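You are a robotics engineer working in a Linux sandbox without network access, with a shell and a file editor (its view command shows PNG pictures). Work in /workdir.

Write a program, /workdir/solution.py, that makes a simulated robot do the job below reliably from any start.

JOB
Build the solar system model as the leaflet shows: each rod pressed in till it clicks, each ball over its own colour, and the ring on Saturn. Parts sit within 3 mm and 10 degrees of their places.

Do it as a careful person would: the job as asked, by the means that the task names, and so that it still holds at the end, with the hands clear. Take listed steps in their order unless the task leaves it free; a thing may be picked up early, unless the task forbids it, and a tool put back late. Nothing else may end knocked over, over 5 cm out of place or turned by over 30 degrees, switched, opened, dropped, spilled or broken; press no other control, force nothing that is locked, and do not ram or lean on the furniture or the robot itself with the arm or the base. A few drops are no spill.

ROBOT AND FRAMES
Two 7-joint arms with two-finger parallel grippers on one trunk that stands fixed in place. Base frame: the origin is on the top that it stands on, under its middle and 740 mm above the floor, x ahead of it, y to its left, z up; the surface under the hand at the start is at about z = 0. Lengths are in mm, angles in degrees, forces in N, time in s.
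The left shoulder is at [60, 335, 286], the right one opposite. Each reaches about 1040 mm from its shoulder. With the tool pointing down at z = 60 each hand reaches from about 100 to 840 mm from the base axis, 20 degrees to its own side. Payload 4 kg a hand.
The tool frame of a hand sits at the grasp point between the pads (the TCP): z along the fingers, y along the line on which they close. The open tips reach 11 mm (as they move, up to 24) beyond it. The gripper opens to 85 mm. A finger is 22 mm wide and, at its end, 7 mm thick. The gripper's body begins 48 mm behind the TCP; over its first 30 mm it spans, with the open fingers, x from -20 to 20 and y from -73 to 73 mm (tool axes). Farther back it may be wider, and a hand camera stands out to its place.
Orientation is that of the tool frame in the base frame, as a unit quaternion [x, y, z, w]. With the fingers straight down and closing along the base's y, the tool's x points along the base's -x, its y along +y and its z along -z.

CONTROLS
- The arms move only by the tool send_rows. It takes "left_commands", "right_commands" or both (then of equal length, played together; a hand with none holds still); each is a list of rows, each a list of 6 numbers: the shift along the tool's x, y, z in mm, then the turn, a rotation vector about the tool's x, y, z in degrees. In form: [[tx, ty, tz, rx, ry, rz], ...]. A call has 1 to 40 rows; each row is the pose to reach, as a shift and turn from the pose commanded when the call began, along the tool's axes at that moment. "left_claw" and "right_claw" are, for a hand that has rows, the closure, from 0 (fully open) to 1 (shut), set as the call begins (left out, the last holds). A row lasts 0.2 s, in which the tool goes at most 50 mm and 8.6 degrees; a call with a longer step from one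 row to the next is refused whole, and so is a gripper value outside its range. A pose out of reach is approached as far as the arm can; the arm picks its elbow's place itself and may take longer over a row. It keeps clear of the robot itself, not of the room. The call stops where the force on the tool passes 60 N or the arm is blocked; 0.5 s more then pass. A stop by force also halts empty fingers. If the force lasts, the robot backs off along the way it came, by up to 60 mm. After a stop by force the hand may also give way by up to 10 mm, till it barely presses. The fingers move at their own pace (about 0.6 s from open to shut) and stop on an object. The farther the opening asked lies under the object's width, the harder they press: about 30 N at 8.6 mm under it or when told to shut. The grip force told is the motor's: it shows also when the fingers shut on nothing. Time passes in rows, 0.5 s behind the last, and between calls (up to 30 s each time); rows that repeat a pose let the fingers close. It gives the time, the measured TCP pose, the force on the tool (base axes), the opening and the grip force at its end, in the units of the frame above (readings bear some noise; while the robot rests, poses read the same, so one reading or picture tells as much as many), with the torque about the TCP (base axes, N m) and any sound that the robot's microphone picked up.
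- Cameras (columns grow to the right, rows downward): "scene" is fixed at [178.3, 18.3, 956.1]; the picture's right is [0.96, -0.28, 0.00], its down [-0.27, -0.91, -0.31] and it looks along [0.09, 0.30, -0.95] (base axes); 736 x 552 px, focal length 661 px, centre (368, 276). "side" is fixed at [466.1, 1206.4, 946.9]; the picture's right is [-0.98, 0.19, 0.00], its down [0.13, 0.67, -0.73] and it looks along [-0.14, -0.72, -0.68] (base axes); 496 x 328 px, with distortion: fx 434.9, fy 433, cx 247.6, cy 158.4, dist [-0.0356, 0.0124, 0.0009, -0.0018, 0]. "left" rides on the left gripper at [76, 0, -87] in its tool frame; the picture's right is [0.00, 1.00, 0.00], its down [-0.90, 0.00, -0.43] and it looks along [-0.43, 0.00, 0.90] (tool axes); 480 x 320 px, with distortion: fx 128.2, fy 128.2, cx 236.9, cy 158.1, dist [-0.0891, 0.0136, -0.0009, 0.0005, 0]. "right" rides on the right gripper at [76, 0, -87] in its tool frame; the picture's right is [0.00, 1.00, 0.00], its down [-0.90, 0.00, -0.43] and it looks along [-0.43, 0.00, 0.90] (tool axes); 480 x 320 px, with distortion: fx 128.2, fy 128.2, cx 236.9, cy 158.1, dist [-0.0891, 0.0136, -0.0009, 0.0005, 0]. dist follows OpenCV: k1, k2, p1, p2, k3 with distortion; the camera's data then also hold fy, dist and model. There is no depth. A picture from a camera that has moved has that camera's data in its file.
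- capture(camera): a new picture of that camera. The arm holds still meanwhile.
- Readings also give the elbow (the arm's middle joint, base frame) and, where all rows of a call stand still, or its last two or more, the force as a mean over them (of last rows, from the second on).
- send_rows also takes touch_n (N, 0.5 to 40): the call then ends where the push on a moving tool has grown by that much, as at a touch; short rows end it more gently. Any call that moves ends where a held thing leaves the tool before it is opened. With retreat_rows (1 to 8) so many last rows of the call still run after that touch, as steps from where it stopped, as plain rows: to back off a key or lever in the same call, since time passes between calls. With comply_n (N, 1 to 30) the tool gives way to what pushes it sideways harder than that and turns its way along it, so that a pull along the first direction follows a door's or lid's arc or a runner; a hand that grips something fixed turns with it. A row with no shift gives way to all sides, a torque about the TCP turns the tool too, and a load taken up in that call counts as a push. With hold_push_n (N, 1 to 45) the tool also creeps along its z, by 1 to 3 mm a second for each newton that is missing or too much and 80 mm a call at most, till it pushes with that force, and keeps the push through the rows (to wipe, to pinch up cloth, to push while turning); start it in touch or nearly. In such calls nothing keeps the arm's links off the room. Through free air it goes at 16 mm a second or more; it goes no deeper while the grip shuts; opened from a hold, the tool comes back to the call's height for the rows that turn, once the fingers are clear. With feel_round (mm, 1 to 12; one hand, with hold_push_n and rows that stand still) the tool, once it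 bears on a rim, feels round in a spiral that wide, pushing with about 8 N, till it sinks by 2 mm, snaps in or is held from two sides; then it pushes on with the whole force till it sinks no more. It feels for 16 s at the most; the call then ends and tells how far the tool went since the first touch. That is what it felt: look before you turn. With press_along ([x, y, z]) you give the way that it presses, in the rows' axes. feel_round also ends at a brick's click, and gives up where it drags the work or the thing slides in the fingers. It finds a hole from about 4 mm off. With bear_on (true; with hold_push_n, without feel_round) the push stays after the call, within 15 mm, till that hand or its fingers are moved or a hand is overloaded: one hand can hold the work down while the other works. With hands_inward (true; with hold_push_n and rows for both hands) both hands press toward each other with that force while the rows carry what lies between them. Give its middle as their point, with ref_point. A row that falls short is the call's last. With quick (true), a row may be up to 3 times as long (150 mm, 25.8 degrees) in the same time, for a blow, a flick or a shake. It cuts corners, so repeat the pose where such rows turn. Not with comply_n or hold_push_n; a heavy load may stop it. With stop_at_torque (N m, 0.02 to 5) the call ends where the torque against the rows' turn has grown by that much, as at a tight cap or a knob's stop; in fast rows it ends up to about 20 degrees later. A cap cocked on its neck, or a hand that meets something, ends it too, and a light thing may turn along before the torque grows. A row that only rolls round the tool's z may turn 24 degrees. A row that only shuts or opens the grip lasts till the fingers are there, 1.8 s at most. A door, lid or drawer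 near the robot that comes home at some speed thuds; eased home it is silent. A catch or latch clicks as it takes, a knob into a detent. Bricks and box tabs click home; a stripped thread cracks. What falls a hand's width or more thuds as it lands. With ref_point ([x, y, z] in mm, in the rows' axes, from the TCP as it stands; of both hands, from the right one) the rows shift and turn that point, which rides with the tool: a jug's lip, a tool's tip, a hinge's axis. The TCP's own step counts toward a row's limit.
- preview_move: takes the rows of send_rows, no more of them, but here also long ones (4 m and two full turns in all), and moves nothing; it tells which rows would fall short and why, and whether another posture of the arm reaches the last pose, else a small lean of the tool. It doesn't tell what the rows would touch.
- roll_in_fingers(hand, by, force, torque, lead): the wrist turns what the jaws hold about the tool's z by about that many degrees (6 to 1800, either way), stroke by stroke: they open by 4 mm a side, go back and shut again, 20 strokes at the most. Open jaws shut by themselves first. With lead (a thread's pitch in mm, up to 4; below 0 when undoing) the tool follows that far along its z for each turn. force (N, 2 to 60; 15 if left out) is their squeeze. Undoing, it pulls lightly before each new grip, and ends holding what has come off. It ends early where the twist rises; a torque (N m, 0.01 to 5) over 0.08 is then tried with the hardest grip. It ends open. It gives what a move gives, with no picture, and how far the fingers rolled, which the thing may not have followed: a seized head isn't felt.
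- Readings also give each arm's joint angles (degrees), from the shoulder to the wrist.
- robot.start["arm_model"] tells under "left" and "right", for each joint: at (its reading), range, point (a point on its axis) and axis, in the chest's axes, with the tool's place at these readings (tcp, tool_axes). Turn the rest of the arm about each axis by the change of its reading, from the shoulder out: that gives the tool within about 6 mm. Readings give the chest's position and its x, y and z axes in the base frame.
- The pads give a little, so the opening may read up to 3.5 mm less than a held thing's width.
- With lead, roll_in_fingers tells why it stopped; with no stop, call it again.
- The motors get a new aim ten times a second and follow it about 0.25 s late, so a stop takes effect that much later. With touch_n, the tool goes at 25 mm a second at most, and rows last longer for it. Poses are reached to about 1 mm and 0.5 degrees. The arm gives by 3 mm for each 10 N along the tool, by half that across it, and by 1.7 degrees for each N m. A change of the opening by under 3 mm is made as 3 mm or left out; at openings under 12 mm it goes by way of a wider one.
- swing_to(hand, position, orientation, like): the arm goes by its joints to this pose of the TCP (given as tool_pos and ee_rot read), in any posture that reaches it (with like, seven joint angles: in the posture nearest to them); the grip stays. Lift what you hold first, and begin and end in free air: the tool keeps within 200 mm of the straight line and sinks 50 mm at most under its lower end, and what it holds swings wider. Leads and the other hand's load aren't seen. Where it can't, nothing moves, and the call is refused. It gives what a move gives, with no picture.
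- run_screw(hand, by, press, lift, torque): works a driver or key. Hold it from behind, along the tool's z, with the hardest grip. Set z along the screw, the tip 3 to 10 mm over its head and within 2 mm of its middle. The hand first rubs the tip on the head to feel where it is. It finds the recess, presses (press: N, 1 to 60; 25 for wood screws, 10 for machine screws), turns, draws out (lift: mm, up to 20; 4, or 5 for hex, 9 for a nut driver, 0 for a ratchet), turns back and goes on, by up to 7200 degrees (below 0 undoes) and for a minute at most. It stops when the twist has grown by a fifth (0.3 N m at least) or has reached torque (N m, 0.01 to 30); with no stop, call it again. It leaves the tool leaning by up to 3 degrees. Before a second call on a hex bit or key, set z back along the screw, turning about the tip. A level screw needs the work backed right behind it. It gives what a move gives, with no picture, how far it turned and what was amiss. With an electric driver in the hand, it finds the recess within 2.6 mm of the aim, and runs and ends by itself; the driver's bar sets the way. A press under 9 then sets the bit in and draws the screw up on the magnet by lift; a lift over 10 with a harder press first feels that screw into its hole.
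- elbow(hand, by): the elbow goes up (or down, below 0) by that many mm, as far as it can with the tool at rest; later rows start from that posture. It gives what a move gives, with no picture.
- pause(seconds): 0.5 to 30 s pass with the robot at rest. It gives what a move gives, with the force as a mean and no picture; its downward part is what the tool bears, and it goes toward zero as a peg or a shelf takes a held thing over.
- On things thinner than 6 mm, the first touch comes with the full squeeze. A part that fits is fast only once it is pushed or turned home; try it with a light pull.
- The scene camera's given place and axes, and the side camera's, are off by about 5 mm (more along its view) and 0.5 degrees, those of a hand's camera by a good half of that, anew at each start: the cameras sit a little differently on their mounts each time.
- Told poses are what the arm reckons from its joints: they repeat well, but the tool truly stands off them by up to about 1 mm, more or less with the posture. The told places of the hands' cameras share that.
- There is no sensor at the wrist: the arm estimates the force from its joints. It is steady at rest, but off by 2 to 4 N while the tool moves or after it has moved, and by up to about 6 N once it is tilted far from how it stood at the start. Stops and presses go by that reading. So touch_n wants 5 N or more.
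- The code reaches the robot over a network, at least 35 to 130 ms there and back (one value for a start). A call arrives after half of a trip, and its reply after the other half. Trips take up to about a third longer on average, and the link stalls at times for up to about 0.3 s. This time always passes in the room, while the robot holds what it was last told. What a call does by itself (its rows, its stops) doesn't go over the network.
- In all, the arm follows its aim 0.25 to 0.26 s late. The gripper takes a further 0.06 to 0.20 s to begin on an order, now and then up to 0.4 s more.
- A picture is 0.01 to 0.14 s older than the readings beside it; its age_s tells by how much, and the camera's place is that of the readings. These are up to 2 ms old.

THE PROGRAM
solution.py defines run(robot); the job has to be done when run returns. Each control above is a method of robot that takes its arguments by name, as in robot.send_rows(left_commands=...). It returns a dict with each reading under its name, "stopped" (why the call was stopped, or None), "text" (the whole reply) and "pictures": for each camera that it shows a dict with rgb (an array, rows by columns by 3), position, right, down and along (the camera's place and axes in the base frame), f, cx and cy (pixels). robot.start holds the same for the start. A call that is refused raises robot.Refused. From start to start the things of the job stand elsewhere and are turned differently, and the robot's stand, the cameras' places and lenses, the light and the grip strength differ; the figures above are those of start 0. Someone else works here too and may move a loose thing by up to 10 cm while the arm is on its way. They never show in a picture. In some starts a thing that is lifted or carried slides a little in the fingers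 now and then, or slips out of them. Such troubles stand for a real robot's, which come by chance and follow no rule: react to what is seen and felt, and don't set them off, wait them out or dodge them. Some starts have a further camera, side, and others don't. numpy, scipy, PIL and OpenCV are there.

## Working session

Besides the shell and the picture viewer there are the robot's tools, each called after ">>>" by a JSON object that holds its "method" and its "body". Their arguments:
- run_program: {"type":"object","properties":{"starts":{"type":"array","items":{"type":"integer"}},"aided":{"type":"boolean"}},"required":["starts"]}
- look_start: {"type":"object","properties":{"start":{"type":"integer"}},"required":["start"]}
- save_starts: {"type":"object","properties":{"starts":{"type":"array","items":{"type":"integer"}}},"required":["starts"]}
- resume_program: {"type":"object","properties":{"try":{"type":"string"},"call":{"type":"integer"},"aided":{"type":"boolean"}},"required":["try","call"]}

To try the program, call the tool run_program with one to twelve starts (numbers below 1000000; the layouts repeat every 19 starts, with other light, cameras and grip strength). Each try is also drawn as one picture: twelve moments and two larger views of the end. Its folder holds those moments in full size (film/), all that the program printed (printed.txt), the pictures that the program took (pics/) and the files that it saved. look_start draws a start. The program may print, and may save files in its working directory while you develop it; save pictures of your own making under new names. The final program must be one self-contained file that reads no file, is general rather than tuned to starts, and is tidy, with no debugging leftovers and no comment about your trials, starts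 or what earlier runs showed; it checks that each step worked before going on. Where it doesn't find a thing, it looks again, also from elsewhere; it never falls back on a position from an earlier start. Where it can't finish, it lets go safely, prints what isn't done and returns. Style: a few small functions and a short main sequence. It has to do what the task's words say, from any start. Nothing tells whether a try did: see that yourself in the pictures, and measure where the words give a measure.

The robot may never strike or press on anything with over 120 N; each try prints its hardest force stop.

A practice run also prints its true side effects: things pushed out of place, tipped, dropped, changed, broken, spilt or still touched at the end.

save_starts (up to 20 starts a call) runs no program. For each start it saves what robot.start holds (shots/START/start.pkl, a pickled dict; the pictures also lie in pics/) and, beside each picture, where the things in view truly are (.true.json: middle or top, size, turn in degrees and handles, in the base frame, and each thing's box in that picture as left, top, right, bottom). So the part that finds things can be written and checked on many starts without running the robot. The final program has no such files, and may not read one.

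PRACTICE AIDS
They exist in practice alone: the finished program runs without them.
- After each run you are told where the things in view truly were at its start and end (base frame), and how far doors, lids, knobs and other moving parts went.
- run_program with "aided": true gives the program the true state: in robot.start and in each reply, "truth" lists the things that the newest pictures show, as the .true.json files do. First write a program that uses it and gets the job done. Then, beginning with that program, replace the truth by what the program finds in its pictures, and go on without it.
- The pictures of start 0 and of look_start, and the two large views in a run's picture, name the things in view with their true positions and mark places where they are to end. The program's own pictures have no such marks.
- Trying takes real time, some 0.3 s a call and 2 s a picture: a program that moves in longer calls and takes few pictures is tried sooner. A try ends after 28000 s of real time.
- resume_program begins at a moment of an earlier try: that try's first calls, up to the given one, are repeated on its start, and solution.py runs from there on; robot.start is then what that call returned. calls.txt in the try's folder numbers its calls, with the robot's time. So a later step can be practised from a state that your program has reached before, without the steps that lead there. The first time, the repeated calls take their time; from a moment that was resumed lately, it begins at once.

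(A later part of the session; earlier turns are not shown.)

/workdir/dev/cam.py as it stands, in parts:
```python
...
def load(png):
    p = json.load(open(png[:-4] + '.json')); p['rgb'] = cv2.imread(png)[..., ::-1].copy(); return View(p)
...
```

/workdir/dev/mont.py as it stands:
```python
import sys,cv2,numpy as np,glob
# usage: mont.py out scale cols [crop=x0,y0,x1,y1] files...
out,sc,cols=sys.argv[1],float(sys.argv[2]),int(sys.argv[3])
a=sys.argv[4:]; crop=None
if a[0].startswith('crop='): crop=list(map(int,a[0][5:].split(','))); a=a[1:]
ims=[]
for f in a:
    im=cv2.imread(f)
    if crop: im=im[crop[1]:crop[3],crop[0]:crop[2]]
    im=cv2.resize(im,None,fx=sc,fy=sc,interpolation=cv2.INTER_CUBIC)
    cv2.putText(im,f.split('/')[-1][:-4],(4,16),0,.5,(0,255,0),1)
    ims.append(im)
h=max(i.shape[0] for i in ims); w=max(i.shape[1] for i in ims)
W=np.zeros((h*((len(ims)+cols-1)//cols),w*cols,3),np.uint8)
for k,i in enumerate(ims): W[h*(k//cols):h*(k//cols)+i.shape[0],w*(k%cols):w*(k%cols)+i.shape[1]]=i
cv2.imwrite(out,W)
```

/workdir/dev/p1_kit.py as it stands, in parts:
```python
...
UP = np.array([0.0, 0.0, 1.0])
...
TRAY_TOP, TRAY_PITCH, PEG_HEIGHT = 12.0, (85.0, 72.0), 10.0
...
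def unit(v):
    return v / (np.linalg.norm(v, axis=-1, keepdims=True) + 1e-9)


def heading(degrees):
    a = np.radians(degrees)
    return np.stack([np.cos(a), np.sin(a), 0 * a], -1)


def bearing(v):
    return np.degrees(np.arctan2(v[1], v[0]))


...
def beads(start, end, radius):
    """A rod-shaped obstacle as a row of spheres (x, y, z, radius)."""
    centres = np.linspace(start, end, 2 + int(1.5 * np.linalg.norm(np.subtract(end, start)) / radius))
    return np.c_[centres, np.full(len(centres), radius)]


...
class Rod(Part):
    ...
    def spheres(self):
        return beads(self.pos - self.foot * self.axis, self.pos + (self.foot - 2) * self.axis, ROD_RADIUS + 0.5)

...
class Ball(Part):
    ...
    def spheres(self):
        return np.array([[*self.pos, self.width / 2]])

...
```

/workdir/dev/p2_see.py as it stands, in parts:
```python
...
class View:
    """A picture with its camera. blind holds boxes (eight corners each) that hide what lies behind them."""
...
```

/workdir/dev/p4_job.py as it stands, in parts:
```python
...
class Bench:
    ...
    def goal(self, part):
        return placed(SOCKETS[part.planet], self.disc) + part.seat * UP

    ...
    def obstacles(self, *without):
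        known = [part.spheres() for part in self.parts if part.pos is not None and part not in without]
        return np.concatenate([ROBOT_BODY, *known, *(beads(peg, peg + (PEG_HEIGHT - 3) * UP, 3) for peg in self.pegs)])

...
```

>>> {"method": "run_program", "body": {"starts": [0], "aided": true}}

```text
start 0: the program ran to its end; ended at 69 s after 22 calls; force stops 0; side effects: none; picture: runs/008_start0/film.png
truly, at the start (base frame, mm): orbit disc middle [341.0, 312.0, 12.0], turned -143.0 degrees; sun ball middle [217.0, 139.0, 39.0], turned -135.0 degrees; mercury ball middle [109.0, 181.0, 23.0], turned -119.0 degrees; venus ball middle [19.0, 153.0, 25.0], turned -133.0 degrees; earth ball middle [166.0, 88.0, 26.0], turned -135.0 degrees; mars ball middle [97.0, 259.0, 24.0], turned -144.0 degrees; jupiter ball middle [115.0, 37.0, 35.0], turned -135.0 degrees; saturn ball middle [55.0, 98.0, 30.0], turned -135.0 degrees; uranus ball middle [157.0, 199.0, 28.0], turned -135.0 degrees; neptune ball middle [46.0, 209.0, 28.0], turned -135.0 degrees; planet ring middle [562.0, 435.0, 17.0], turned 135.0 degrees; long rod middle [460.0, 467.0, 57.0], turned 135.0 degrees; medium rod middle [417.0, 509.0, 46.0], turned 135.0 degrees; medium rod middle [453.0, 544.0, 46.0], turned 135.0 degrees; medium rod middle [488.0, 580.0, 46.0], turned 135.0 degrees; short rod middle [375.0, 552.0, 35.0], turned 135.0 degrees
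truly, at the end (base frame, mm): orbit disc middle [341.0, 312.0, 12.0], turned -143.0 degrees; sun ball middle [217.0, 139.0, 39.0], turned -135.0 degrees; mercury ball middle [109.0, 181.0, 23.0], turned -119.0 degrees; venus ball middle [19.0, 153.0, 25.0], turned -133.0 degrees; earth ball middle [166.0, 88.0, 26.0], turned -135.0 degrees; mars ball middle [97.0, 259.0, 24.0], turned -144.0 degrees; jupiter ball middle [115.0, 37.0, 35.0], turned -135.0 degrees; saturn ball middle [55.0, 98.0, 30.0], turned -135.0 degrees; uranus ball middle [157.0, 199.0, 28.0], turned -135.0 degrees; neptune ball middle [46.0, 209.0, 28.0], turned -135.0 degrees; planet ring middle [562.0, 435.0, 17.0], turned 135.0 degrees; long rod middle [460.0, 467.0, 57.0], turned 135.0 degrees; medium rod middle [417.0, 509.0, 46.0], turned 135.0 degrees; medium rod middle [453.0, 544.0, 46.0], turned 135.0 degrees; medium rod middle [488.0, 580.0, 46.0], turned 135.0 degrees; short rod middle [375.0, 552.0, 35.0], turned 135.0 degrees
[16 52] calib [0.81, -0.61, -3.95, 0.29, -0.31, -0.0] [340.9 311.6  24.  216.9] 0.11 5
[22 69]    ! the right upper arm leant on something, up to 76 N | hardest press of base, trunk or arm so far: 66 N | stops so far: 1 | stopped in row 8 (right hand): the arm was blocked (upper arm on something outside); the commanded pose is now the measured one
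Traceback (most recent call last):
  File "solution.py", line 902, in run
    try: _run(Spy(robot))
         ~~~~^^^^^^^^^^^^
  File "solution.py", line 826, in run
    calibrate_hand(bench, hand)
    ~~~~~~~~~~~~~~^^^^^^^^^^^^^
  File "solution.py", line 642, in calibrate_hand
    bench.use(hand).travel(pose, bench.obstacles())
    ~~~~~~~~~~~~~~~~~~~~~~^^^^^^^^^^^^^^^^^^^^^^^^^
  File "solution.py", line 538, in travel
    self.move(pose)
    ~~~~~~~~~^^^^^^
  File "solution.py", line 500, in move
    raise Setback(f"the {self.side} hand did not get there ({self.stopped or 'out of reach'})")
<run_path>.Setback: the right hand did not get there (stopped in row 8 (right hand): the arm was blocked (upper arm on something outside); the commanded pose is now the measured one)
Traceback (most recent call last):
  File "solution.py", line 902, in run
    try: _run(Spy(robot))
         ~~~~^^^^^^^^^^^^
  File "solution.py", line 826, in run
    calibrate_hand(bench, hand)
    ~~~~~~~~~~~~~~^^^^^^^^^^^^^
  File "solution.py", line 642, in calibrate_hand
    bench.use(hand).travel(pose, bench.obstacles())
    ~~~~~~~~~~~~~~~~~~~~~~^^^^^^^^^^^^^^^^^^^^^^^^^
  File "solution.py", line 538, in travel
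    self.move(pose)
    ~~~~~~~~~^^^^^^
  File "solution.py", line 500, in move
    raise Setback(f"the {self.side} hand did not get there ({self.stopped or 'out of reach'})")
<run_path>.Setback: the right hand did not get there (stopped in row 8 (right hand): the arm was blocked (upper arm on something outside); the commanded pose is now the measured one)

[22 69] end 69 s real, cpu 22
```

View /workdir/runs/008_start0/film.png

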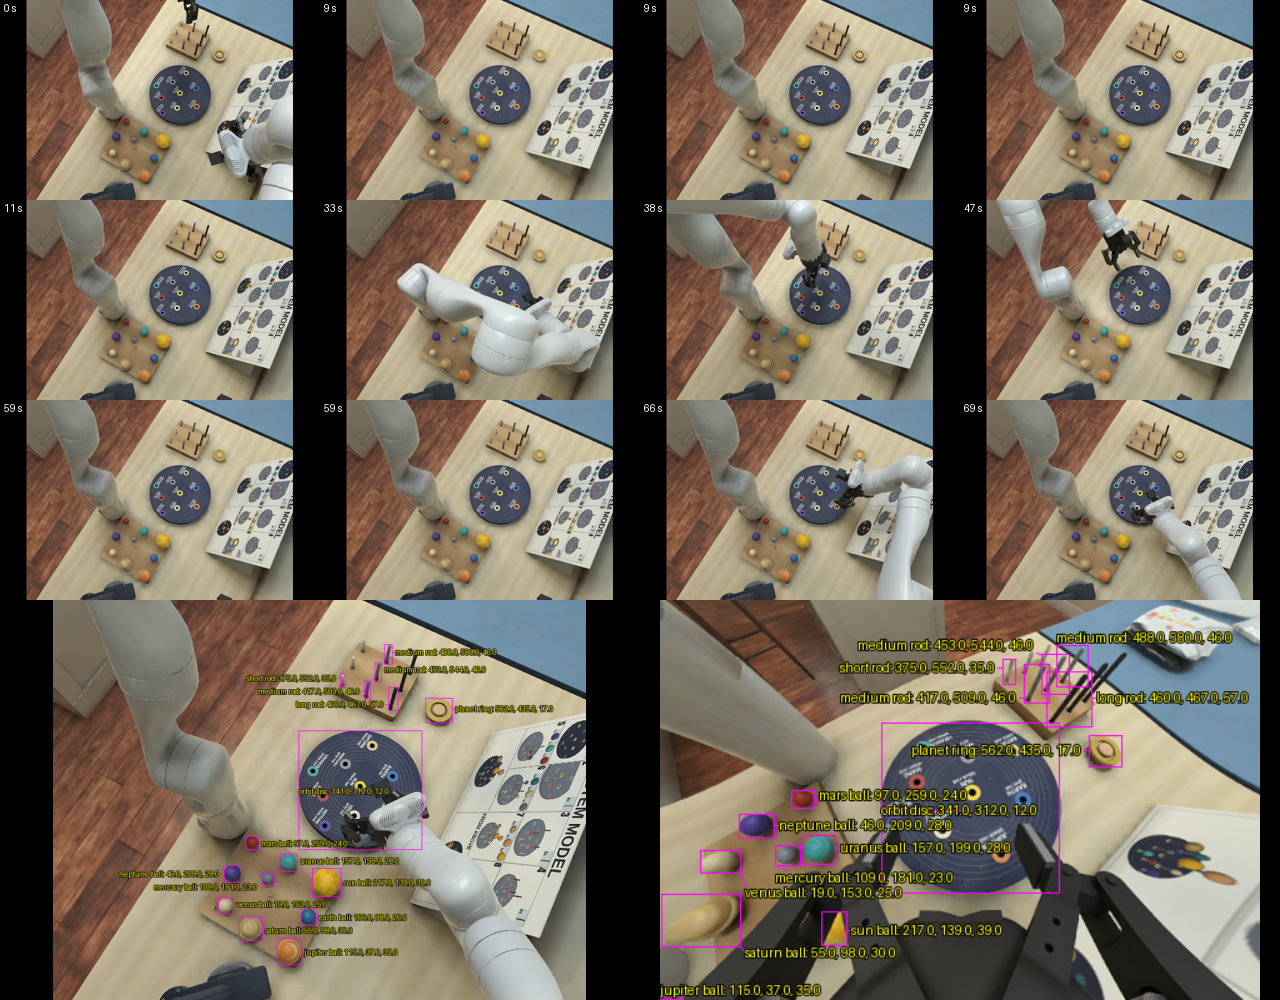

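```bash
cd /workdir && cat runs/008_start0/calls.txt | tail -12; python3 - <<'E'
import pickle,numpy as np
np.set_printoptions(precision=1,suppress=True,linewidth=200)
for l in pickle.load(open('runs/008_start0/log.pkl','rb')): print(l['call'],l['hand'],l['pos'],np.degrees(np.arctan2(l['R'][0,1],-l['R'][1,1])),np.degrees(np.arcsin(l['R'][2,0])))
E
ls runs/008_start0/film
```

```text
11 43.3 s capture
12 47.2 s send_rows
13 48.1 s send_rows
14 48.1 s capture
15 52.1 s send_rows
16 52.1 s capture
17 58.9 s send_rows
18 63.1 s send_rows
19 63.2 s capture
20 65.9 s send_rows
21 66.0 s capture
22 68.6 s send_rows
6 left [378.9 219.  116.3] 104.78801196614137 44.94302507898177
8 left [327.8 332.  155.2] 142.47903026528562 -15.148305225562122
11 left [383.2 314.1 156.2] -0.0986235973665895 -15.060357080908933
14 left [314.1 405.8 115.6] -67.42899200105342 45.190751870776964
16 left [357.2 316.4 158.3] -150.09275750089157 0.251025349091902
19 right [310.8 315.5 154.2] 172.2153338144602 -14.880107901110517
21 right [397.6 267.3 137.9] 142.4532963905256 29.865209222251384
00_0s.png
01_9s.png
02_9s.png
03_9s.png
04_11s.png
05_33s.png
06_38s.png
07_47s.png
08_59s.png
09_59s.png
10_66s.png
11_69s.png
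```

```bash
cd /workdir && cat > solution.py <<'E'
import numpy as np
def run(robot):
    s=robot.start
    for k in ('right_tool_pos','right_elbow','right_joint angles','left_elbow','left_joint angles'): print(k,s[k])
    r=robot.preview_move(right_commands=[[0,0,-40,0,0,0]]); print(r['text'][:600], list(r))
    r=robot.elbow(hand='right',by=200); print(r['text'])
    robot.capture(camera='side'); robot.capture(camera='left')
E
```

```text
(no output)
```

>>> {"method": "resume_program", "body": {"try": "runs/008_start0", "call": 22}}

```text
start 0: the program ran to its end; ended at 71 s after 4 calls; force stops 0; side effects: none; picture: runs/009_start0/film.png
truly, at the start (base frame, mm): orbit disc middle [341.0, 312.0, 12.0], turned -143.0 degrees; sun ball middle [217.0, 139.0, 39.0], turned -135.0 degrees; mercury ball middle [109.0, 181.0, 23.0], turned -119.0 degrees; venus ball middle [19.0, 153.0, 25.0], turned -133.0 degrees; earth ball middle [166.0, 88.0, 26.0], turned -135.0 degrees; mars ball middle [97.0, 259.0, 24.0], turned -144.0 degrees; jupiter ball middle [115.0, 37.0, 35.0], turned -135.0 degrees; saturn ball middle [55.0, 98.0, 30.0], turned -135.0 degrees; uranus ball middle [157.0, 199.0, 28.0], turned -135.0 degrees; neptune ball middle [46.0, 209.0, 28.0], turned -135.0 degrees; planet ring middle [562.0, 435.0, 17.0], turned 135.0 degrees; long rod middle [460.0, 467.0, 57.0], turned 135.0 degrees; medium rod middle [417.0, 509.0, 46.0], turned 135.0 degrees; medium rod middle [453.0, 544.0, 46.0], turned 135.0 degrees; medium rod middle [488.0, 580.0, 46.0], turned 135.0 degrees; short rod middle [375.0, 552.0, 35.0], turned 135.0 degrees
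truly, at the end (base frame, mm): orbit disc middle [341.0, 312.0, 12.0], turned -143.0 degrees; sun ball middle [217.0, 139.0, 39.0], turned -135.0 degrees; mercury ball middle [109.0, 181.0, 23.0], turned -119.0 degrees; venus ball middle [19.0, 153.0, 25.0], turned -133.0 degrees; earth ball middle [166.0, 88.0, 26.0], turned -135.0 degrees; mars ball middle [97.0, 259.0, 24.0], turned -144.0 degrees; jupiter ball middle [115.0, 37.0, 35.0], turned -135.0 degrees; saturn ball middle [55.0, 98.0, 30.0], turned -135.0 degrees; uranus ball middle [157.0, 199.0, 28.0], turned -135.0 degrees; neptune ball middle [46.0, 209.0, 28.0], turned -135.0 degrees; planet ring middle [562.0, 435.0, 17.0], turned 135.0 degrees; long rod middle [460.0, 467.0, 57.0], turned 135.0 degrees; medium rod middle [417.0, 509.0, 46.0], turned 135.0 degrees; medium rod middle [453.0, 544.0, 46.0], turned 135.0 degrees; medium rod middle [488.0, 580.0, 46.0], turned 135.0 degrees; short rod middle [375.0, 552.0, 35.0], turned 135.0 degrees
right_tool_pos [331.1, 236.9, 124.2]
right_elbow [346.0, -200.1, 566.1]
right_joint angles [25.7, 48.9, -38.5, 99.9, -27.4, 11.0, 79.5]
left_elbow [110.9, 414.0, 695.2]
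left_joint angles [-55.6, 13.5, -1.9, 86.7, 0.5, 79.8, 3.6]
every row is in reach ['stopped', 'text', 'every row is in reach', 'pictures']
t: 70.9
left_tool_pos: [300.0, 659.5, 330.2]
left_ee_rot: [0.906, 0.424, 0.001, 0.0]
left_ft_force: [0.8, -0.1, -1.1]
left_ft_torque: [0.13, 0.05, 0.03]
left_opening: 85.3
left_grip_force: 0.0
left_joint angles: [-55.6, 13.5, -1.9, 86.7, 0.4, 79.7, 3.6]
left_elbow: [110.9, 414.0, 695.2]
right_tool_pos: [336.6, 233.2, 119.5]
right_ee_rot: [0.603, 0.711, 0.234, -0.275]
right_ft_force: [-1.5, -0.4, 0.8]
right_ft_torque: [-0.08, -0.08, -0.15]
right_opening: 85.3
right_grip_force: 0.1
right_joint angles: [37.2, 43.9, -18.3, 100.1, -65.6, 21.4, 110.9]
right_elbow: [295.1, -159.1, 590.2]
right hand out of reach, approached as far as the arm can: row 1
the right upper arm leant on something, up to 29 N
chest position: [-0.0, 0.1, 285.9]
chest axes: [[1.0, 0.0, 0.0], [0.0, 1.0, 0.0], [0.0, 0.0, 1.0]]
hardest press of base, trunk or arm so far: 66 N
stops so far: 1
```

```bash
cd /workdir && ls shots/*/pics/*side.png | wc -l; python3 dev/mont.py tmp/m1.png 1.0 4 shots/*/pics/000_side.png
```

```text
19
```

View /workdir/tmp/m1.png

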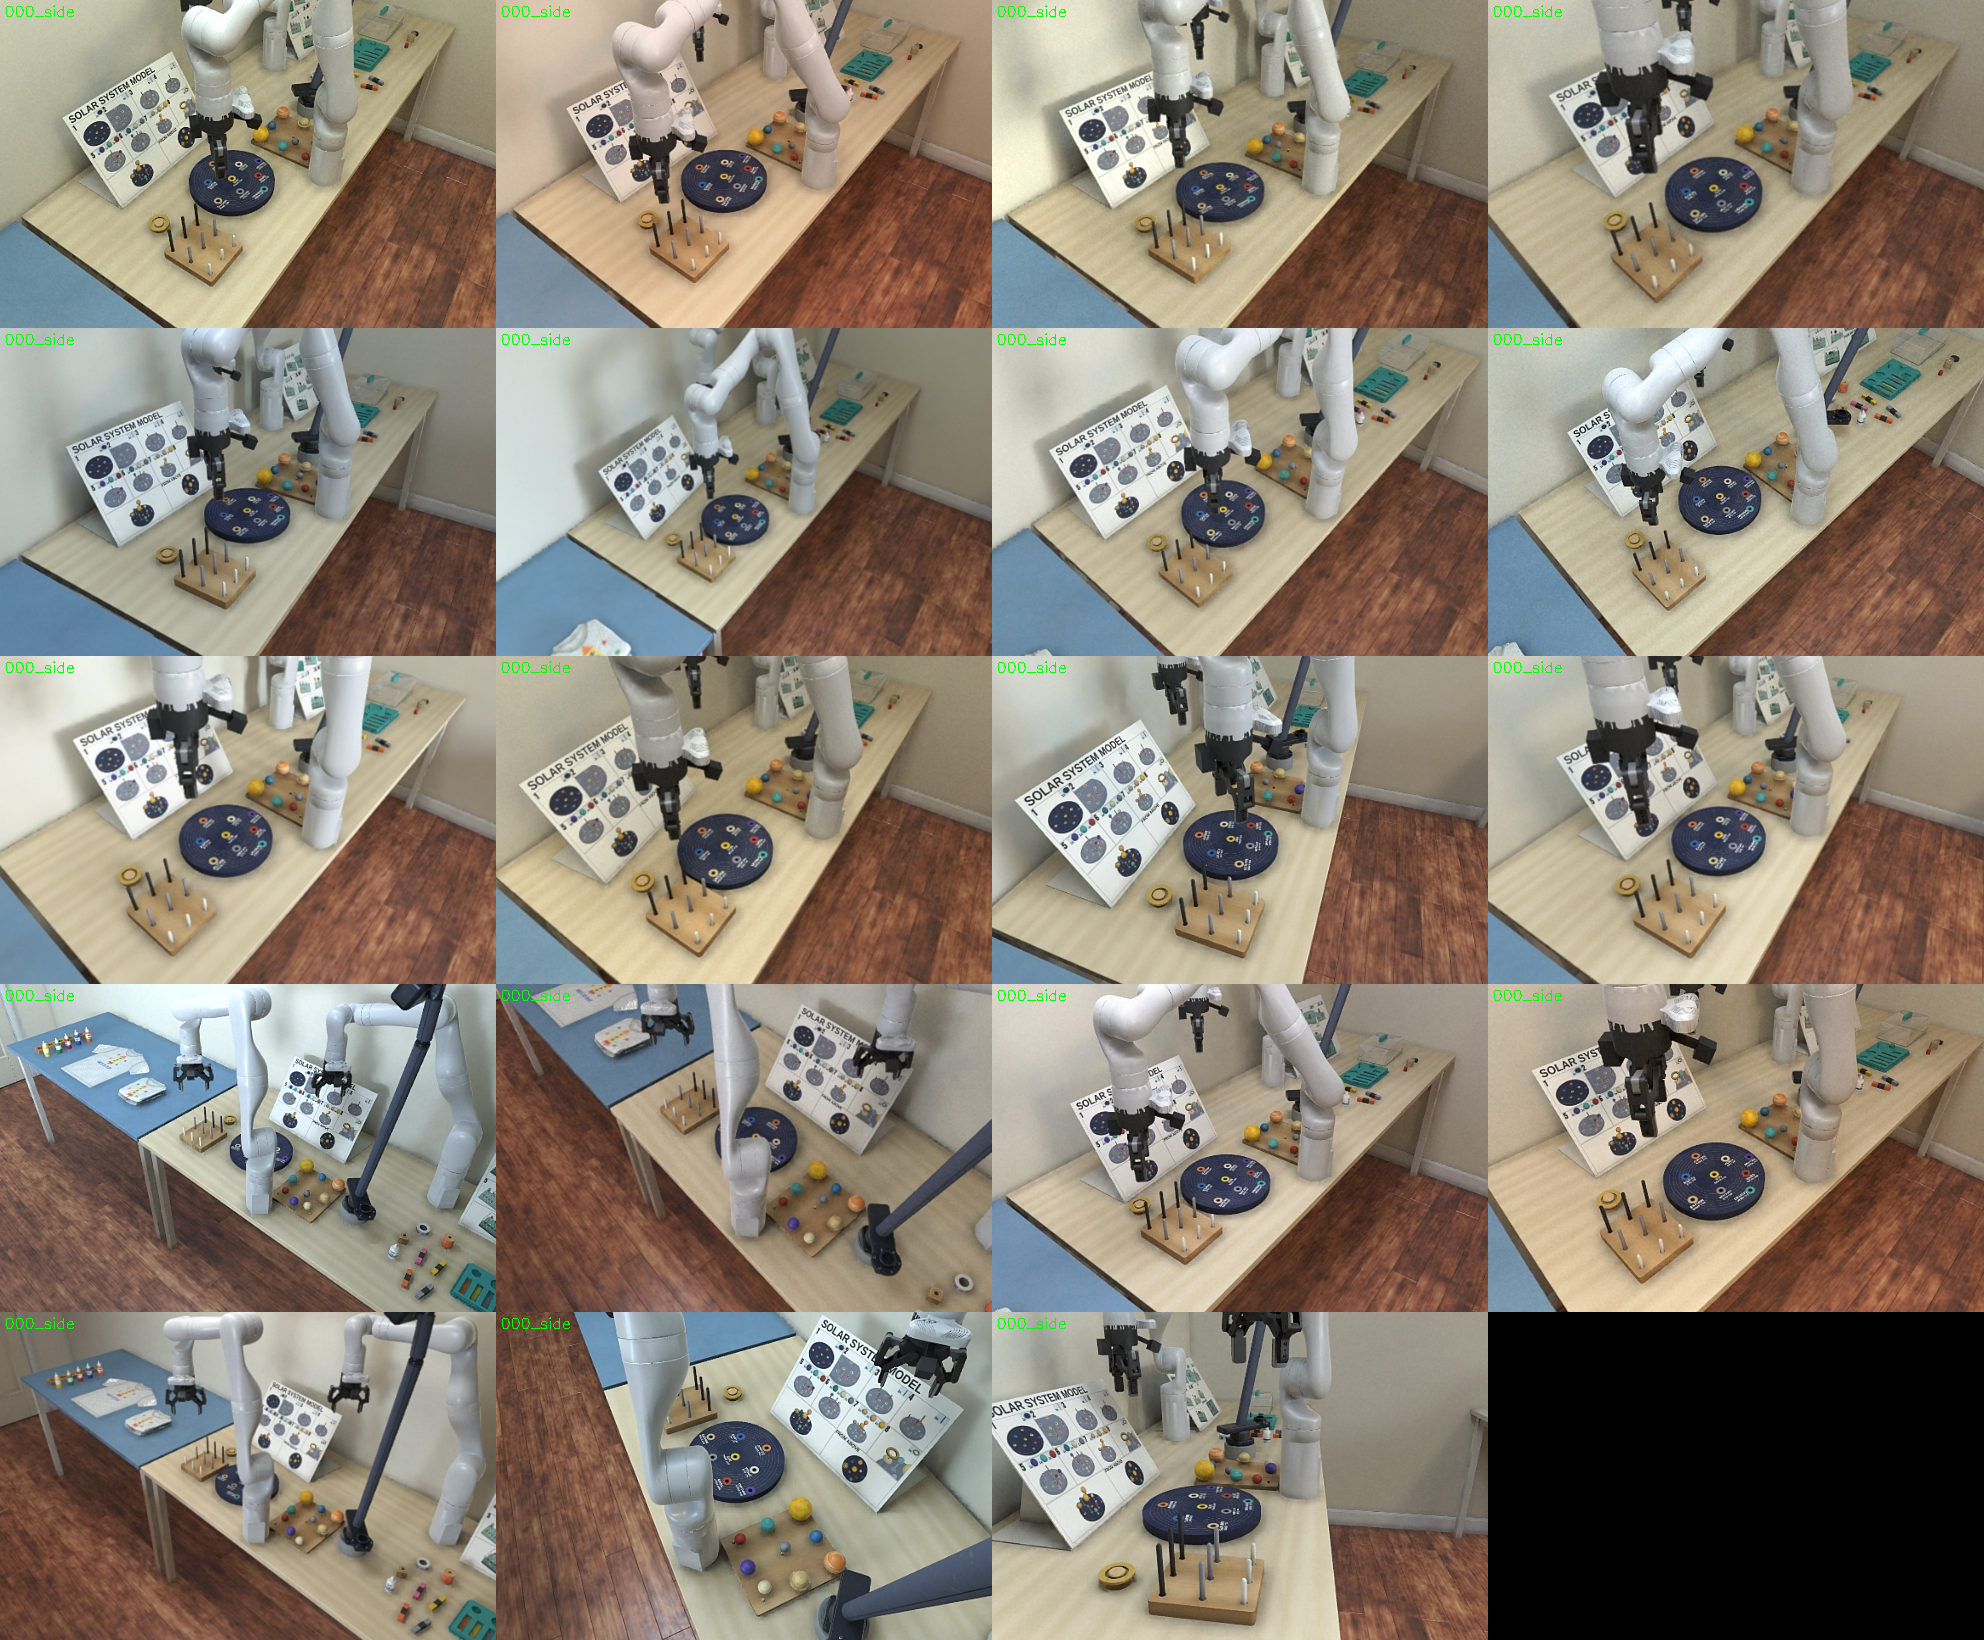

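```bash
cd /workdir && cat > dev/p3_move.py <<'E'

# ---------------------------------------------------------------- moving
# A pose is the TCP's x, y and z, the yaw of the hand's camera side, and the fingers' tilt toward that side.

SHOULDERS = {"left": np.array([60.0, 335.0, 286.0]), "right": np.array([60.0, -335.0, 286.0])}
JOINT_SIGNS = {"left": np.array([-1, 1, 1, 1, 1, 1, 1]), "right": np.array([1, 1, -1, 1, -1, 1, -1])}
PARKING = {"left": (300, 660, 330, 50, 0), "right": (220, -110, 330, 55, 0)}
UPPER_ARM, FOREARM, HAND_LENGTH, FULL_OPENING = 421.0, 314.0, 310.0, 85.0
RISE = np.array([0.0, 0.0, 1.0, 0.0, 0.0])

ROBOT_BODY = np.concatenate([  # the left arm's column and shoulder; the camera mast's foot, bracket and pole
    beads((60, 330, 0), (60, 330, 240), 52), beads((60, 335, 280), (60, 335, 290), 88),
    beads((0, 0, 0), (0, 0, 40), 54), beads((-100, 0, 92), (34, 0, 92), 38), beads((-20, 0, 115), (-130, 0, 700), 25)])
BOUNDS = np.array([  # planes (normal, offset) that the hands stay behind: table, wall, and the leaflet's side of the table
    (0, 0, -1, -TRAY_TOP), (0.707, -0.707, 0, 420), (0.612, -0.612, -0.5, 165)])


class Setback(Exception):
    """A step has not worked."""


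def tool_axes(pose):
    """The tool's x, y and z as columns."""
    ahead, tilt = heading(pose[..., 3]), np.radians(pose[..., 4:5])
    x = np.cos(tilt) * ahead + np.sin(tilt) * UP
    z = np.sin(tilt) * ahead - np.cos(tilt) * UP
    return np.stack([x, np.cross(z, x), z], -1)


def poses_at(point, hold, tilts):
    """Poses of all yaws and these tilts in which hold, a point in the tool's axes, lies on point."""
    poses = np.array([(0, 0, 0, yaw, tilt) for tilt in tilts for yaw in np.arange(0, 360, 7.5)])
    poses[:, :3] = point - tool_axes(poses) @ hold
    return poses


def tip(opening):
    """How far the fingers reach beyond the TCP."""
    return 11 + 57 * (np.sqrt(1 - (opening / 114 - 0.105) ** 2) - 0.767)


def hand_boxes(opening):
    """Boxes (x, y and z ranges in the tool's axes) round one half of the hand, the finger's three first."""
    t, h = tip(opening), opening / 2
    return np.reshape([
        (-11, 11, h, h + 7.5, t - 38, t), (-11, 11, h, h + 12, t - 42, t - 14), (-18, 18, h + 2, h + 30, t - 56, t - 38),
        (-20, 20, 8, 0.4 * h + 56, -80, t - 52), (-20, 20, 0, 30, -80, -48), (-42, 42, 0, 60, -110, -72),
        (-46, 46, 0, 46, -340, -110), (58, 98, 0, 18, -118, -74), (30, 78, 0, 46, -180, -135),
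        (-66, -30, 0, 28, -150, -95)], (-1, 3, 2))


def corners(boxes):
    """The corners of the boxes and of their mirror images in the other half of the hand."""
    half = np.array([list(itertools.product(*box)) for box in boxes])
    return np.concatenate([half, half * [1, -1, 1]])


def clearance(positions, axes, opening, spheres, load=()):
    """For each place of the tool, the least gap between the hand, with its load (boxes), and the obstacles."""
    boxes = hand_boxes(opening)
    local = (spheres[:, :3] - positions[:, None]) @ axes
    local[..., 1] = np.abs(local[..., 1])
    gaps = [(np.linalg.norm(local - local.clip(*box.T), axis=-1) - spheres[:, 3]).min(1) for box in (*boxes, *load)]
    body = positions[:, None] + corners(boxes[2:]).reshape(-1, 3) @ axes.transpose(0, 2, 1)
    return np.minimum(np.min(gaps, 0), (BOUNDS[:, 3] - body @ BOUNDS[:, :3].T).min((1, 2)))


def crowding(gap, wanted):
    """The cost of a gap: none from the wanted one on, 1 at half of it, and prohibitive at a touch."""
    return (2 * np.maximum(1 - gap / wanted, 0)) ** 2 + 5 * np.maximum(1.5 - gap, 0)


def turned(order, *angles):
    return Rotation.from_euler(order, np.stack(angles, -1), degrees=True)


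class Hand:
    """One arm. pose is the one last commanded, from which the rows of the next call count."""
    def __init__(self, robot, side):
        self.robot, self.side, self.shoulder, self.mount = robot, side, SHOULDERS[side], np.zeros(6)
        self.read(robot.start)
        self.pose = self.measured()

    def read(self, reply):
        self.pos = np.array(reply[f"{self.side}_tool_pos"], float)
        self.axes = Rotation.from_quat(reply[f"{self.side}_ee_rot"]).as_matrix()
        self.force = np.array(reply[f"{self.side}_ft_force"], float)
        self.opening = reply[f"{self.side}_opening"]
        self.stopped, self.clicked = reply["stopped"], bool(re.search("heard.*(snap|click)", reply["text"]))

    def measured(self):
        tilt = np.degrees(np.arctan2(self.axes[2, 0], -self.axes[2, 2]))
        return np.r_[self.pos, bearing(np.cross(UP, self.axes[:, 1])), tilt]

    def joints(self, poses):
        """The joint angles that reach the poses with the elbow straight up."""
        axes = tool_axes(poses)
        x, y, z = (poses[:, :3] - HAND_LENGTH * axes[..., 2] - self.shoulder).T
        span = np.sqrt(x * x + y * y + z * z).clip(150, UPPER_ARM + FOREARM - 1)
        rise = np.arctan2(z, np.hypot(x, y)) + np.arccos((span ** 2 + UPPER_ARM ** 2 - FOREARM ** 2) / (2 * span * UPPER_ARM))
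        bend = np.arccos((span ** 2 - UPPER_ARM ** 2 - FOREARM ** 2) / (2 * UPPER_ARM * FOREARM))
        swing, pitch, bend = np.degrees([np.arctan2(y, x), np.pi / 2 - rise, bend])
        wrist = turned("ZY", swing, pitch + bend).inv() * Rotation.from_matrix(axes * [-1, -1, 1])
        return np.c_[swing, pitch, 0 * swing, bend, wrist.as_euler("ZYZ", degrees=True)]

    def sweep(self, start, end, count=16):
        """The tool's positions and axes while the joints go evenly from one pose to the other."""
        q = np.linspace(*self.joints(np.array([start, end])), count).T
        upper, fore = turned("ZY", q[0], q[1]), turned("ZY", q[0], q[1] + q[3])
        tool = fore * turned("ZYZ", q[4], q[5], q[6] + 180)
        positions = self.shoulder + upper.apply(UPPER_ARM * UP) + fore.apply(FOREARM * UP) + tool.apply(HAND_LENGTH * UP)
        return positions, tool.as_matrix()

    def strain(self, poses):
        """The cost of poses for the joints: large near their limits, near a straight wrist, and behind the mast."""
        swing, _, _, bend, twist, flex, roll = self.joints(poses).T
        excess = [swing - 90, bend - 138, 35 - bend, 2 * (22 - flex), flex - 105, abs(twist) - 135, abs(roll) - 150]
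        return (roll / 250) ** 2 + (twist / 200) ** 2 + sum((np.maximum(e, 0) / 4) ** 2 for e in excess)

    def rate(self, poses, opening, spheres, margin=14, lifts=(0, 15, 30, 45)):
        """The cost of coming down to each of the poses, from the arm's joints and from what stands near."""
        cost = np.max([self.strain(poses + lift * RISE) for lift in lifts], 0)
        easy = poses[cost < 10]
        gaps = [clearance(easy[:, :3] + lift * UP, tool_axes(easy), opening, spheres) for lift in lifts]
        cost[cost < 10] += crowding(np.min(gaps, 0), margin)
        return cost

    def send(self, rows, **options):
        self.read(self.robot.send_rows(**{f"{self.side}_commands": np.asarray(rows).tolist()}, **options))

    def push(self, shift, step=1.5, **options):
        """Goes straight on by shift, where the hand may meet something."""
        count, way = min(1 + int(np.linalg.norm(shift) / step), 40), unit(shift)
        self.send(np.linspace(0, np.r_[shift @ tool_axes(self.pose), 0, 0, 0], count + 1)[1:], **options)
        self.pose = self.pose + np.r_[way * ((self.pos - self.pose[:3]) @ way) if self.stopped else shift, 0, 0]

    def check_arrival(self):
        if self.stopped or np.linalg.norm(self.pos - self.pose[:3]) > 6:
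            self.pose = self.measured()
            raise Setback(f"the {self.side} hand did not get there ({self.stopped or 'out of reach'})")

    def move(self, point, step=30.0):
        """Goes straight to a point through free air."""
        self.push(point[:3] - self.pose[:3], step)
        self.check_arrival()

    def swing(self, pose):
        """Goes to a pose by the joints, so that the elbow stays up and away from the wall."""
        self.read(self.robot.swing_to(
            hand=self.side, position=pose[:3].tolist(), orientation=Rotation.from_matrix(tool_axes(pose)).as_quat().tolist(),
            like=(self.joints(pose[None])[0] * JOINT_SIGNS[self.side]).tolist()))
        self.pose = pose
        self.check_arrival()

    def travel(self, goal, spheres, load=()):
        """Rises, crosses over at heights that keep the hand and its load clear, and comes down at goal."""
        def cost(ends):
            legs = np.concatenate([np.linspace(low, high, 4)[1:] for low, high in zip((self.pose, goal), ends)])
            positions, axes = self.sweep(*ends)
            gaps = clearance(np.r_[legs[:, :3], positions], np.r_[tool_axes(legs), axes], self.opening, spheres, load)
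            return (ends[0][2] + ends[1][2]) / 300 + self.strain(legs).mean() + 10 * crowding(gaps, 35).mean()

        if np.abs(goal - self.pose).max() > 0.5:
            lifted = ([pose + lift * RISE for lift in (0, 30, 60, 100, 150)] for pose in (self.pose, goal))
            start, end = min(itertools.product(*lifted), key=cost)
            if start[2] > self.pose[2]:
                self.move(start)
            self.swing(end)
            if end[2] > goal[2]:
                self.move(goal)

    def grip(self, opening):
        self.send(np.zeros((4, 6)), **{f"{self.side}_claw": float(np.clip(1 - opening / FULL_OPENING, 0, 1))})

    def look(self):
        fingers = self.pos + corners(hand_boxes(self.opening)[:5]) @ self.axes.T
        return View(self.robot.capture(camera=self.side)["pictures"][self.side], self.mount, fingers)
E
cat > dev/e7.py <<'E'
def run(robot):
    np.set_printoptions(precision=1,suppress=True,linewidth=200)
    L,R=Hand(robot,'left'),Hand(robot,'right'); last={}
    for h in (L,R):
        def rd(r,h=h): last.update(r); Hand.read(h,r)
        h.read=rd
    def show(h,tag):
        ex=[l for l in last['text'].split('\n') if not l.startswith(('left_','right_','chest','t:'))]
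        print(tag,last['t'],'e',h.measured()-h.pose,'dq',np.array(last[h.side+'_joint angles'])*JOINT_SIGNS[h.side]-h.joints(h.pose[None])[0],'q',h.joints(h.pose[None])[0].round(),'F',h.force,ex)
    for h in (L,R): h.travel(np.array(PARKING[h.side],float),ROBOT_BODY); show(h,'park')
    for h,P in ((R,[(60,110,170,150,25),(380,330,220,60,25),(120,230,170,30,25),(120,230,170,130,40),(160,200,170,130,40),PARKING['right']]),(L,[(400,520,220,82,-14),(270,280,220,-20,-14),(420,320,220,0,0),PARKING['left']])):
        for p in P:
            p=np.array(p,float); pos,_=h.sweep(h.pose,p); print('sweep z',pos[::3,2],h.strain(p[None]))
            h.swing(p); show(h,'swing')
            h.move(p-60*RISE,10); show(h,'  down'); h.move(p); show(h,'  up')
E
cat dev/p1_kit.py dev/p2_see.py dev/p3_move.py dev/e7.py > solution.py
```

```text
(no output)
```

>>> {"method": "run_program", "body": {"starts": [5], "aided": true}}

```text
start 5: the program crashed; ended at 33 s after 9 calls; force stops 0; side effects: none; picture: runs/010_start5/film.png
truly, at the start (base frame, mm): orbit disc middle [326.0, 361.0, 12.0], turned -127.0 degrees; sun ball middle [217.0, 139.0, 39.0], turned -135.0 degrees; mercury ball middle [73.0, 158.0, 23.0], turned -148.0 degrees; venus ball middle [16.0, 136.0, 25.0], turned -137.0 degrees; earth ball middle [166.0, 88.0, 26.0], turned -135.0 degrees; mars ball middle [98.0, 235.0, 24.0], turned -137.0 degrees; jupiter ball middle [115.0, 37.0, 35.0], turned -135.0 degrees; saturn ball middle [55.0, 98.0, 30.0], turned -135.0 degrees; uranus ball middle [157.0, 199.0, 28.0], turned -135.0 degrees; neptune ball middle [46.0, 209.0, 28.0], turned -135.0 degrees; planet ring middle [562.0, 435.0, 17.0], turned 135.0 degrees; long rod middle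 [460.0, 467.0, 57.0], turned 135.0 degrees; medium rod middle [417.0, 509.0, 46.0], turned 135.0 degrees; medium rod middle [453.0, 544.0, 46.0], turned 135.0 degrees; medium rod middle [488.0, 580.0, 46.0], turned 135.0 degrees; short rod middle [375.0, 552.0, 35.0], turned 135.0 degrees
truly, at the end (base frame, mm): orbit disc middle [326.0, 361.0, 12.0], turned -127.0 degrees; sun ball middle [217.0, 139.0, 39.0], turned -135.0 degrees; mercury ball middle [73.0, 158.0, 23.0], turned -148.0 degrees; venus ball middle [16.0, 136.0, 25.0], turned -137.0 degrees; earth ball middle [166.0, 88.0, 26.0], turned -135.0 degrees; mars ball middle [98.0, 235.0, 24.0], turned -137.0 degrees; jupiter ball middle [115.0, 37.0, 35.0], turned -135.0 degrees; saturn ball middle [55.0, 98.0, 30.0], turned -135.0 degrees; uranus ball middle [157.0, 199.0, 28.0], turned -135.0 degrees; neptune ball middle [46.0, 209.0, 28.0], turned -135.0 degrees; planet ring middle [562.0, 435.0, 17.0], turned 135.0 degrees; long rod middle [460.0, 467.0, 57.0], turned 135.0 degrees; medium rod middle [417.0, 509.0, 46.0], turned 135.0 degrees; medium rod middle [453.0, 544.0, 46.0], turned 135.0 degrees; medium rod middle [488.0, 580.0, 46.0], turned 135.0 degrees; short rod middle [375.0, 552.0, 35.0], turned 135.0 degrees
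9 -2.4] []
park 15.0 e [ 0.2 -0.4 -0.1  0.   0.1] dq [ 0.  -0.8 -1.1  0.7  0.1  0.  -1.2] q [ 55.  -4.   0. 106.  -0.  78.  -0.] F [ 0.6  1.5 -0.3] []
sweep z [330.  299.1 268.8 238.  205.5 170. ] [0.2]
swing 20.8 e [ 0.1 -0.6  0.1 -0.2  0.3] dq [-3.4 -0.4  3.8  1.  -1.4 -1.1  0.9] q [  73.   24.    0.  110.   35.   45. -102.] F [ 1.4 -0.3  1.6] []
  down 22.7 e [ 0.  -0.7  0.  -0.1  0.2] dq [-6.3 -0.1  7.8  0.9 -4.6 -2.8  3.7] q [  73.   31.    0.  114.   43.   37. -112.] F [ 1.2 -0.2  2.4] ["right joints allow a turn about the tool's z of: [310.0, -170.0]"]
  up 23.9 e [ 0.2  0.4  0.5 -0.2  0.1] dq [-3.2 -0.4  3.6  0.9 -1.3 -1.1  0.9] q [  73.   24.    0.  110.   35.   45. -102.] F [1.5 0.1 0.9] ["right joints allow a turn about the tool's z of: [300.0, -170.0]"]
sweep z [170.  172.9 178.5 187.6 201.3 220. ] [0.]
swing 30.0 e [-0.2  0.4  0.2  0.1 -0.1] dq [-0.5 -0.6  0.5  1.2 -0.2 -0.6 -0.2] q [65. 46.  0. 58. -3. 51.  7.] F [-1.1 -2.3 -0.7] []
  down 31.9 e [-0.3  0.   0.   0.1 -0.1] dq [-0.5 -0.6  0.4  1.2 -0.1 -0.5 -0.4] q [65. 49.  0. 64. -3. 42.  7.] F [-1.5 -1.   0.4] ["right joints allow a turn about the tool's z of: [200.0, -210.0]"]
  up 33.1 e [ 0.1 -0.2  0.4  0.1 -0.1] dq [-0.7 -0.6  0.8  1.3 -0.5 -0.5 -0.2] q [65. 46.  0. 58. -3. 51.  7.] F [-0.4 -2.2 -1.4] ["right joints allow a turn about the tool's z of: [190.0, -210.0]"]
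sweep z [220.  204.  191.2 181.5 174.5 170. ] [2.5]
Traceback (most recent call last):
  File "solution.py", line 549, in run
    h.swing(p); show(h,'swing')
    ~~~~~~~^^^
  File "solution.py", line 507, in swing
    self.read(self.robot.swing_to(
              ~~~~~~~~~~~~~~~~~~~^
Refused: it found no way there; nothing moved
```

```bash
cd /workdir && head -3 runs/010_start5/printed.txt; cat > dev/e8.py <<'E'
def run(robot):
    np.set_printoptions(precision=1,suppress=True,linewidth=200)
    L,R=Hand(robot,'left'),Hand(robot,'right')
    for h in (L,R): h.travel(np.array(PARKING[h.side],float),ROBOT_BODY)
    rng=np.random.default_rng(0); home=np.array([170,130,170,130,35.]); R.swing(home); out=[]
    col=ROBOT_BODY[ROBOT_BODY[:,1]>200]; mast=ROBOT_BODY[ROBOT_BODY[:,1]<200]
    while len(out)<44:
        p=np.array([rng.uniform(-20,150),rng.uniform(30,290),rng.uniform(100,190),rng.uniform(0,240),rng.uniform(10,50)])
        g=[clearance(p[None,:3],tool_axes(p[None]),R.opening,s)[0] for s in (col,mast)]
        pos,ax=R.sweep(home,p); gs=clearance(pos,ax,R.opening,ROBOT_BODY).min()
        if R.strain(p[None])[0]>1.5 or not 4<min(g)<50 or gs<min(g)-2: continue
        try: R.swing(p); res='ok'
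        except robot.Refused as e: res='REFUSED '+str(e)[:25]
        except Setback as e: res='SETBACK '+str(e)
        out.append((int(np.argmin(g)),round(min(g)),p.round().tolist(),res))
        if res[0]!='R': R.swing(home)
    for o in sorted(out): print(*o)
E
cat dev/p1_kit.py dev/p2_see.py dev/p3_move.py dev/e8.py > solution.py
```

```text
park 7.8 e [ 0.1 -0.2  0.3  0.1 -0.1] dq [-0.6  0.5  1.4 -0.7 -0.3  0.3  0.8] q [54. 13.  0. 87. -0. 80.  4.] F [ 0.1  0.9 -2.4] []
park 15.0 e [ 0.2 -0.4 -0.1  0.   0.1] dq [ 0.  -0.8 -1.1  0.7  0.1  0.  -1.2] q [ 55.  -4.   0. 106.  -0.  78.  -0.] F [ 0.6  1.5 -0.3] []
sweep z [330.  299.1 268.8 238.  205.5 170. ] [0.2]
```

>>> {"method": "run_program", "body": {"starts": [5], "aided": true}}

```text
start 5: the program ran to its end; ended at 291 s after 91 calls; force stops 0; side effects: none; picture: runs/011_start5/film.png
truly, at the start (base frame, mm): orbit disc middle [326.0, 361.0, 12.0], turned -127.0 degrees; sun ball middle [217.0, 139.0, 39.0], turned -135.0 degrees; mercury ball middle [73.0, 158.0, 23.0], turned -148.0 degrees; venus ball middle [16.0, 136.0, 25.0], turned -137.0 degrees; earth ball middle [166.0, 88.0, 26.0], turned -135.0 degrees; mars ball middle [98.0, 235.0, 24.0], turned -137.0 degrees; jupiter ball middle [115.0, 37.0, 35.0], turned -135.0 degrees; saturn ball middle [55.0, 98.0, 30.0], turned -135.0 degrees; uranus ball middle [157.0, 199.0, 28.0], turned -135.0 degrees; neptune ball middle [46.0, 209.0, 28.0], turned -135.0 degrees; planet ring middle [562.0, 435.0, 17.0], turned 135.0 degrees; long rod middle [460.0, 467.0, 57.0], turned 135.0 degrees; medium rod middle [417.0, 509.0, 46.0], turned 135.0 degrees; medium rod middle [453.0, 544.0, 46.0], turned 135.0 degrees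; medium rod middle [488.0, 580.0, 46.0], turned 135.0 degrees; short rod middle [375.0, 552.0, 35.0], turned 135.0 degrees
truly, at the end (base frame, mm): orbit disc middle [326.0, 361.0, 12.0], turned -127.0 degrees; sun ball middle [217.0, 139.0, 39.0], turned -135.0 degrees; mercury ball middle [73.0, 158.0, 23.0], turned -148.0 degrees; venus ball middle [16.0, 136.0, 25.0], turned -137.0 degrees; earth ball middle [166.0, 88.0, 26.0], turned -135.0 degrees; mars ball middle [98.0, 235.0, 24.0], turned -137.0 degrees; jupiter ball middle [115.0, 37.0, 35.0], turned -135.0 degrees; saturn ball middle [55.0, 98.0, 30.0], turned -135.0 degrees; uranus ball middle [157.0, 199.0, 28.0], turned -135.0 degrees; neptune ball middle [46.0, 209.0, 28.0], turned -135.0 degrees; planet ring middle [562.0, 435.0, 17.0], turned 135.0 degrees; long rod middle [460.0, 467.0, 57.0], turned 135.0 degrees; medium rod middle [417.0, 509.0, 46.0], turned 135.0 degrees; medium rod middle [453.0, 544.0, 46.0], turned 135.0 degrees; medium rod middle [488.0, 580.0, 46.0], turned 135.0 degrees; short rod middle [375.0, 552.0, 35.0], turned 135.0 degrees
0 6 [51.0, 171.0, 110.0, 98.0, 10.0] ok
0 10 [30.0, 185.0, 132.0, 177.0, 34.0] ok
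0 11 [41.0, 178.0, 145.0, 150.0, 13.0] ok
0 12 [120.0, 182.0, 143.0, 61.0, 13.0] ok
0 14 [-7.0, 169.0, 115.0, 194.0, 11.0] ok
0 14 [106.0, 168.0, 174.0, 136.0, 15.0] ok
0 15 [80.0, 174.0, 173.0, 135.0, 22.0] ok
0 25 [110.0, 190.0, 129.0, 172.0, 29.0] ok
0 27 [50.0, 190.0, 162.0, 141.0, 39.0] ok
0 28 [93.0, 202.0, 108.0, 140.0, 39.0] ok
0 29 [-15.0, 203.0, 120.0, 138.0, 42.0] ok
0 29 [83.0, 164.0, 175.0, 157.0, 20.0] ok
0 29 [103.0, 176.0, 106.0, 202.0, 27.0] ok
0 29 [144.0, 198.0, 182.0, 71.0, 27.0] ok
0 33 [67.0, 159.0, 122.0, 198.0, 27.0] ok
0 38 [109.0, 159.0, 148.0, 189.0, 27.0] ok
0 38 [144.0, 149.0, 186.0, 7.0, 13.0] ok
0 40 [95.0, 175.0, 135.0, 150.0, 34.0] ok
0 40 [101.0, 150.0, 146.0, 190.0, 14.0] ok
0 41 [88.0, 159.0, 115.0, 162.0, 23.0] ok
0 42 [123.0, 156.0, 143.0, 62.0, 16.0] ok
0 46 [126.0, 191.0, 117.0, 165.0, 40.0] ok
0 46 [139.0, 144.0, 170.0, 120.0, 17.0] ok
0 48 [143.0, 216.0, 188.0, 138.0, 49.0] ok
1 6 [103.0, 52.0, 132.0, 125.0, 27.0] ok
1 14 [-7.0, 129.0, 129.0, 137.0, 36.0] ok
1 14 [36.0, 94.0, 165.0, 114.0, 16.0] ok
1 18 [6.0, 89.0, 141.0, 204.0, 36.0] ok
1 20 [-18.0, 125.0, 107.0, 157.0, 21.0] ok
1 24 [35.0, 70.0, 189.0, 221.0, 22.0] ok
1 28 [132.0, 43.0, 118.0, 153.0, 42.0] ok
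1 29 [10.0, 131.0, 106.0, 174.0, 14.0] ok
1 31 [8.0, 133.0, 182.0, 135.0, 33.0] ok
1 31 [116.0, 114.0, 172.0, 54.0, 24.0] ok
1 32 [38.0, 109.0, 149.0, 147.0, 34.0] ok
1 37 [24.0, 110.0, 150.0, 191.0, 28.0] ok
1 41 [114.0, 101.0, 107.0, 164.0, 42.0] ok
1 41 [125.0, 77.0, 143.0, 140.0, 41.0] ok
1 42 [87.0, 89.0, 150.0, 185.0, 38.0] ok
1 44 [89.0, 75.0, 174.0, 163.0, 48.0] ok
1 45 [126.0, 94.0, 113.0, 161.0, 39.0] ok
1 46 [80.0, 62.0, 184.0, 164.0, 43.0] ok
1 48 [57.0, 133.0, 121.0, 180.0, 36.0] ok
1 49 [76.0, 122.0, 141.0, 144.0, 11.0] ok
```

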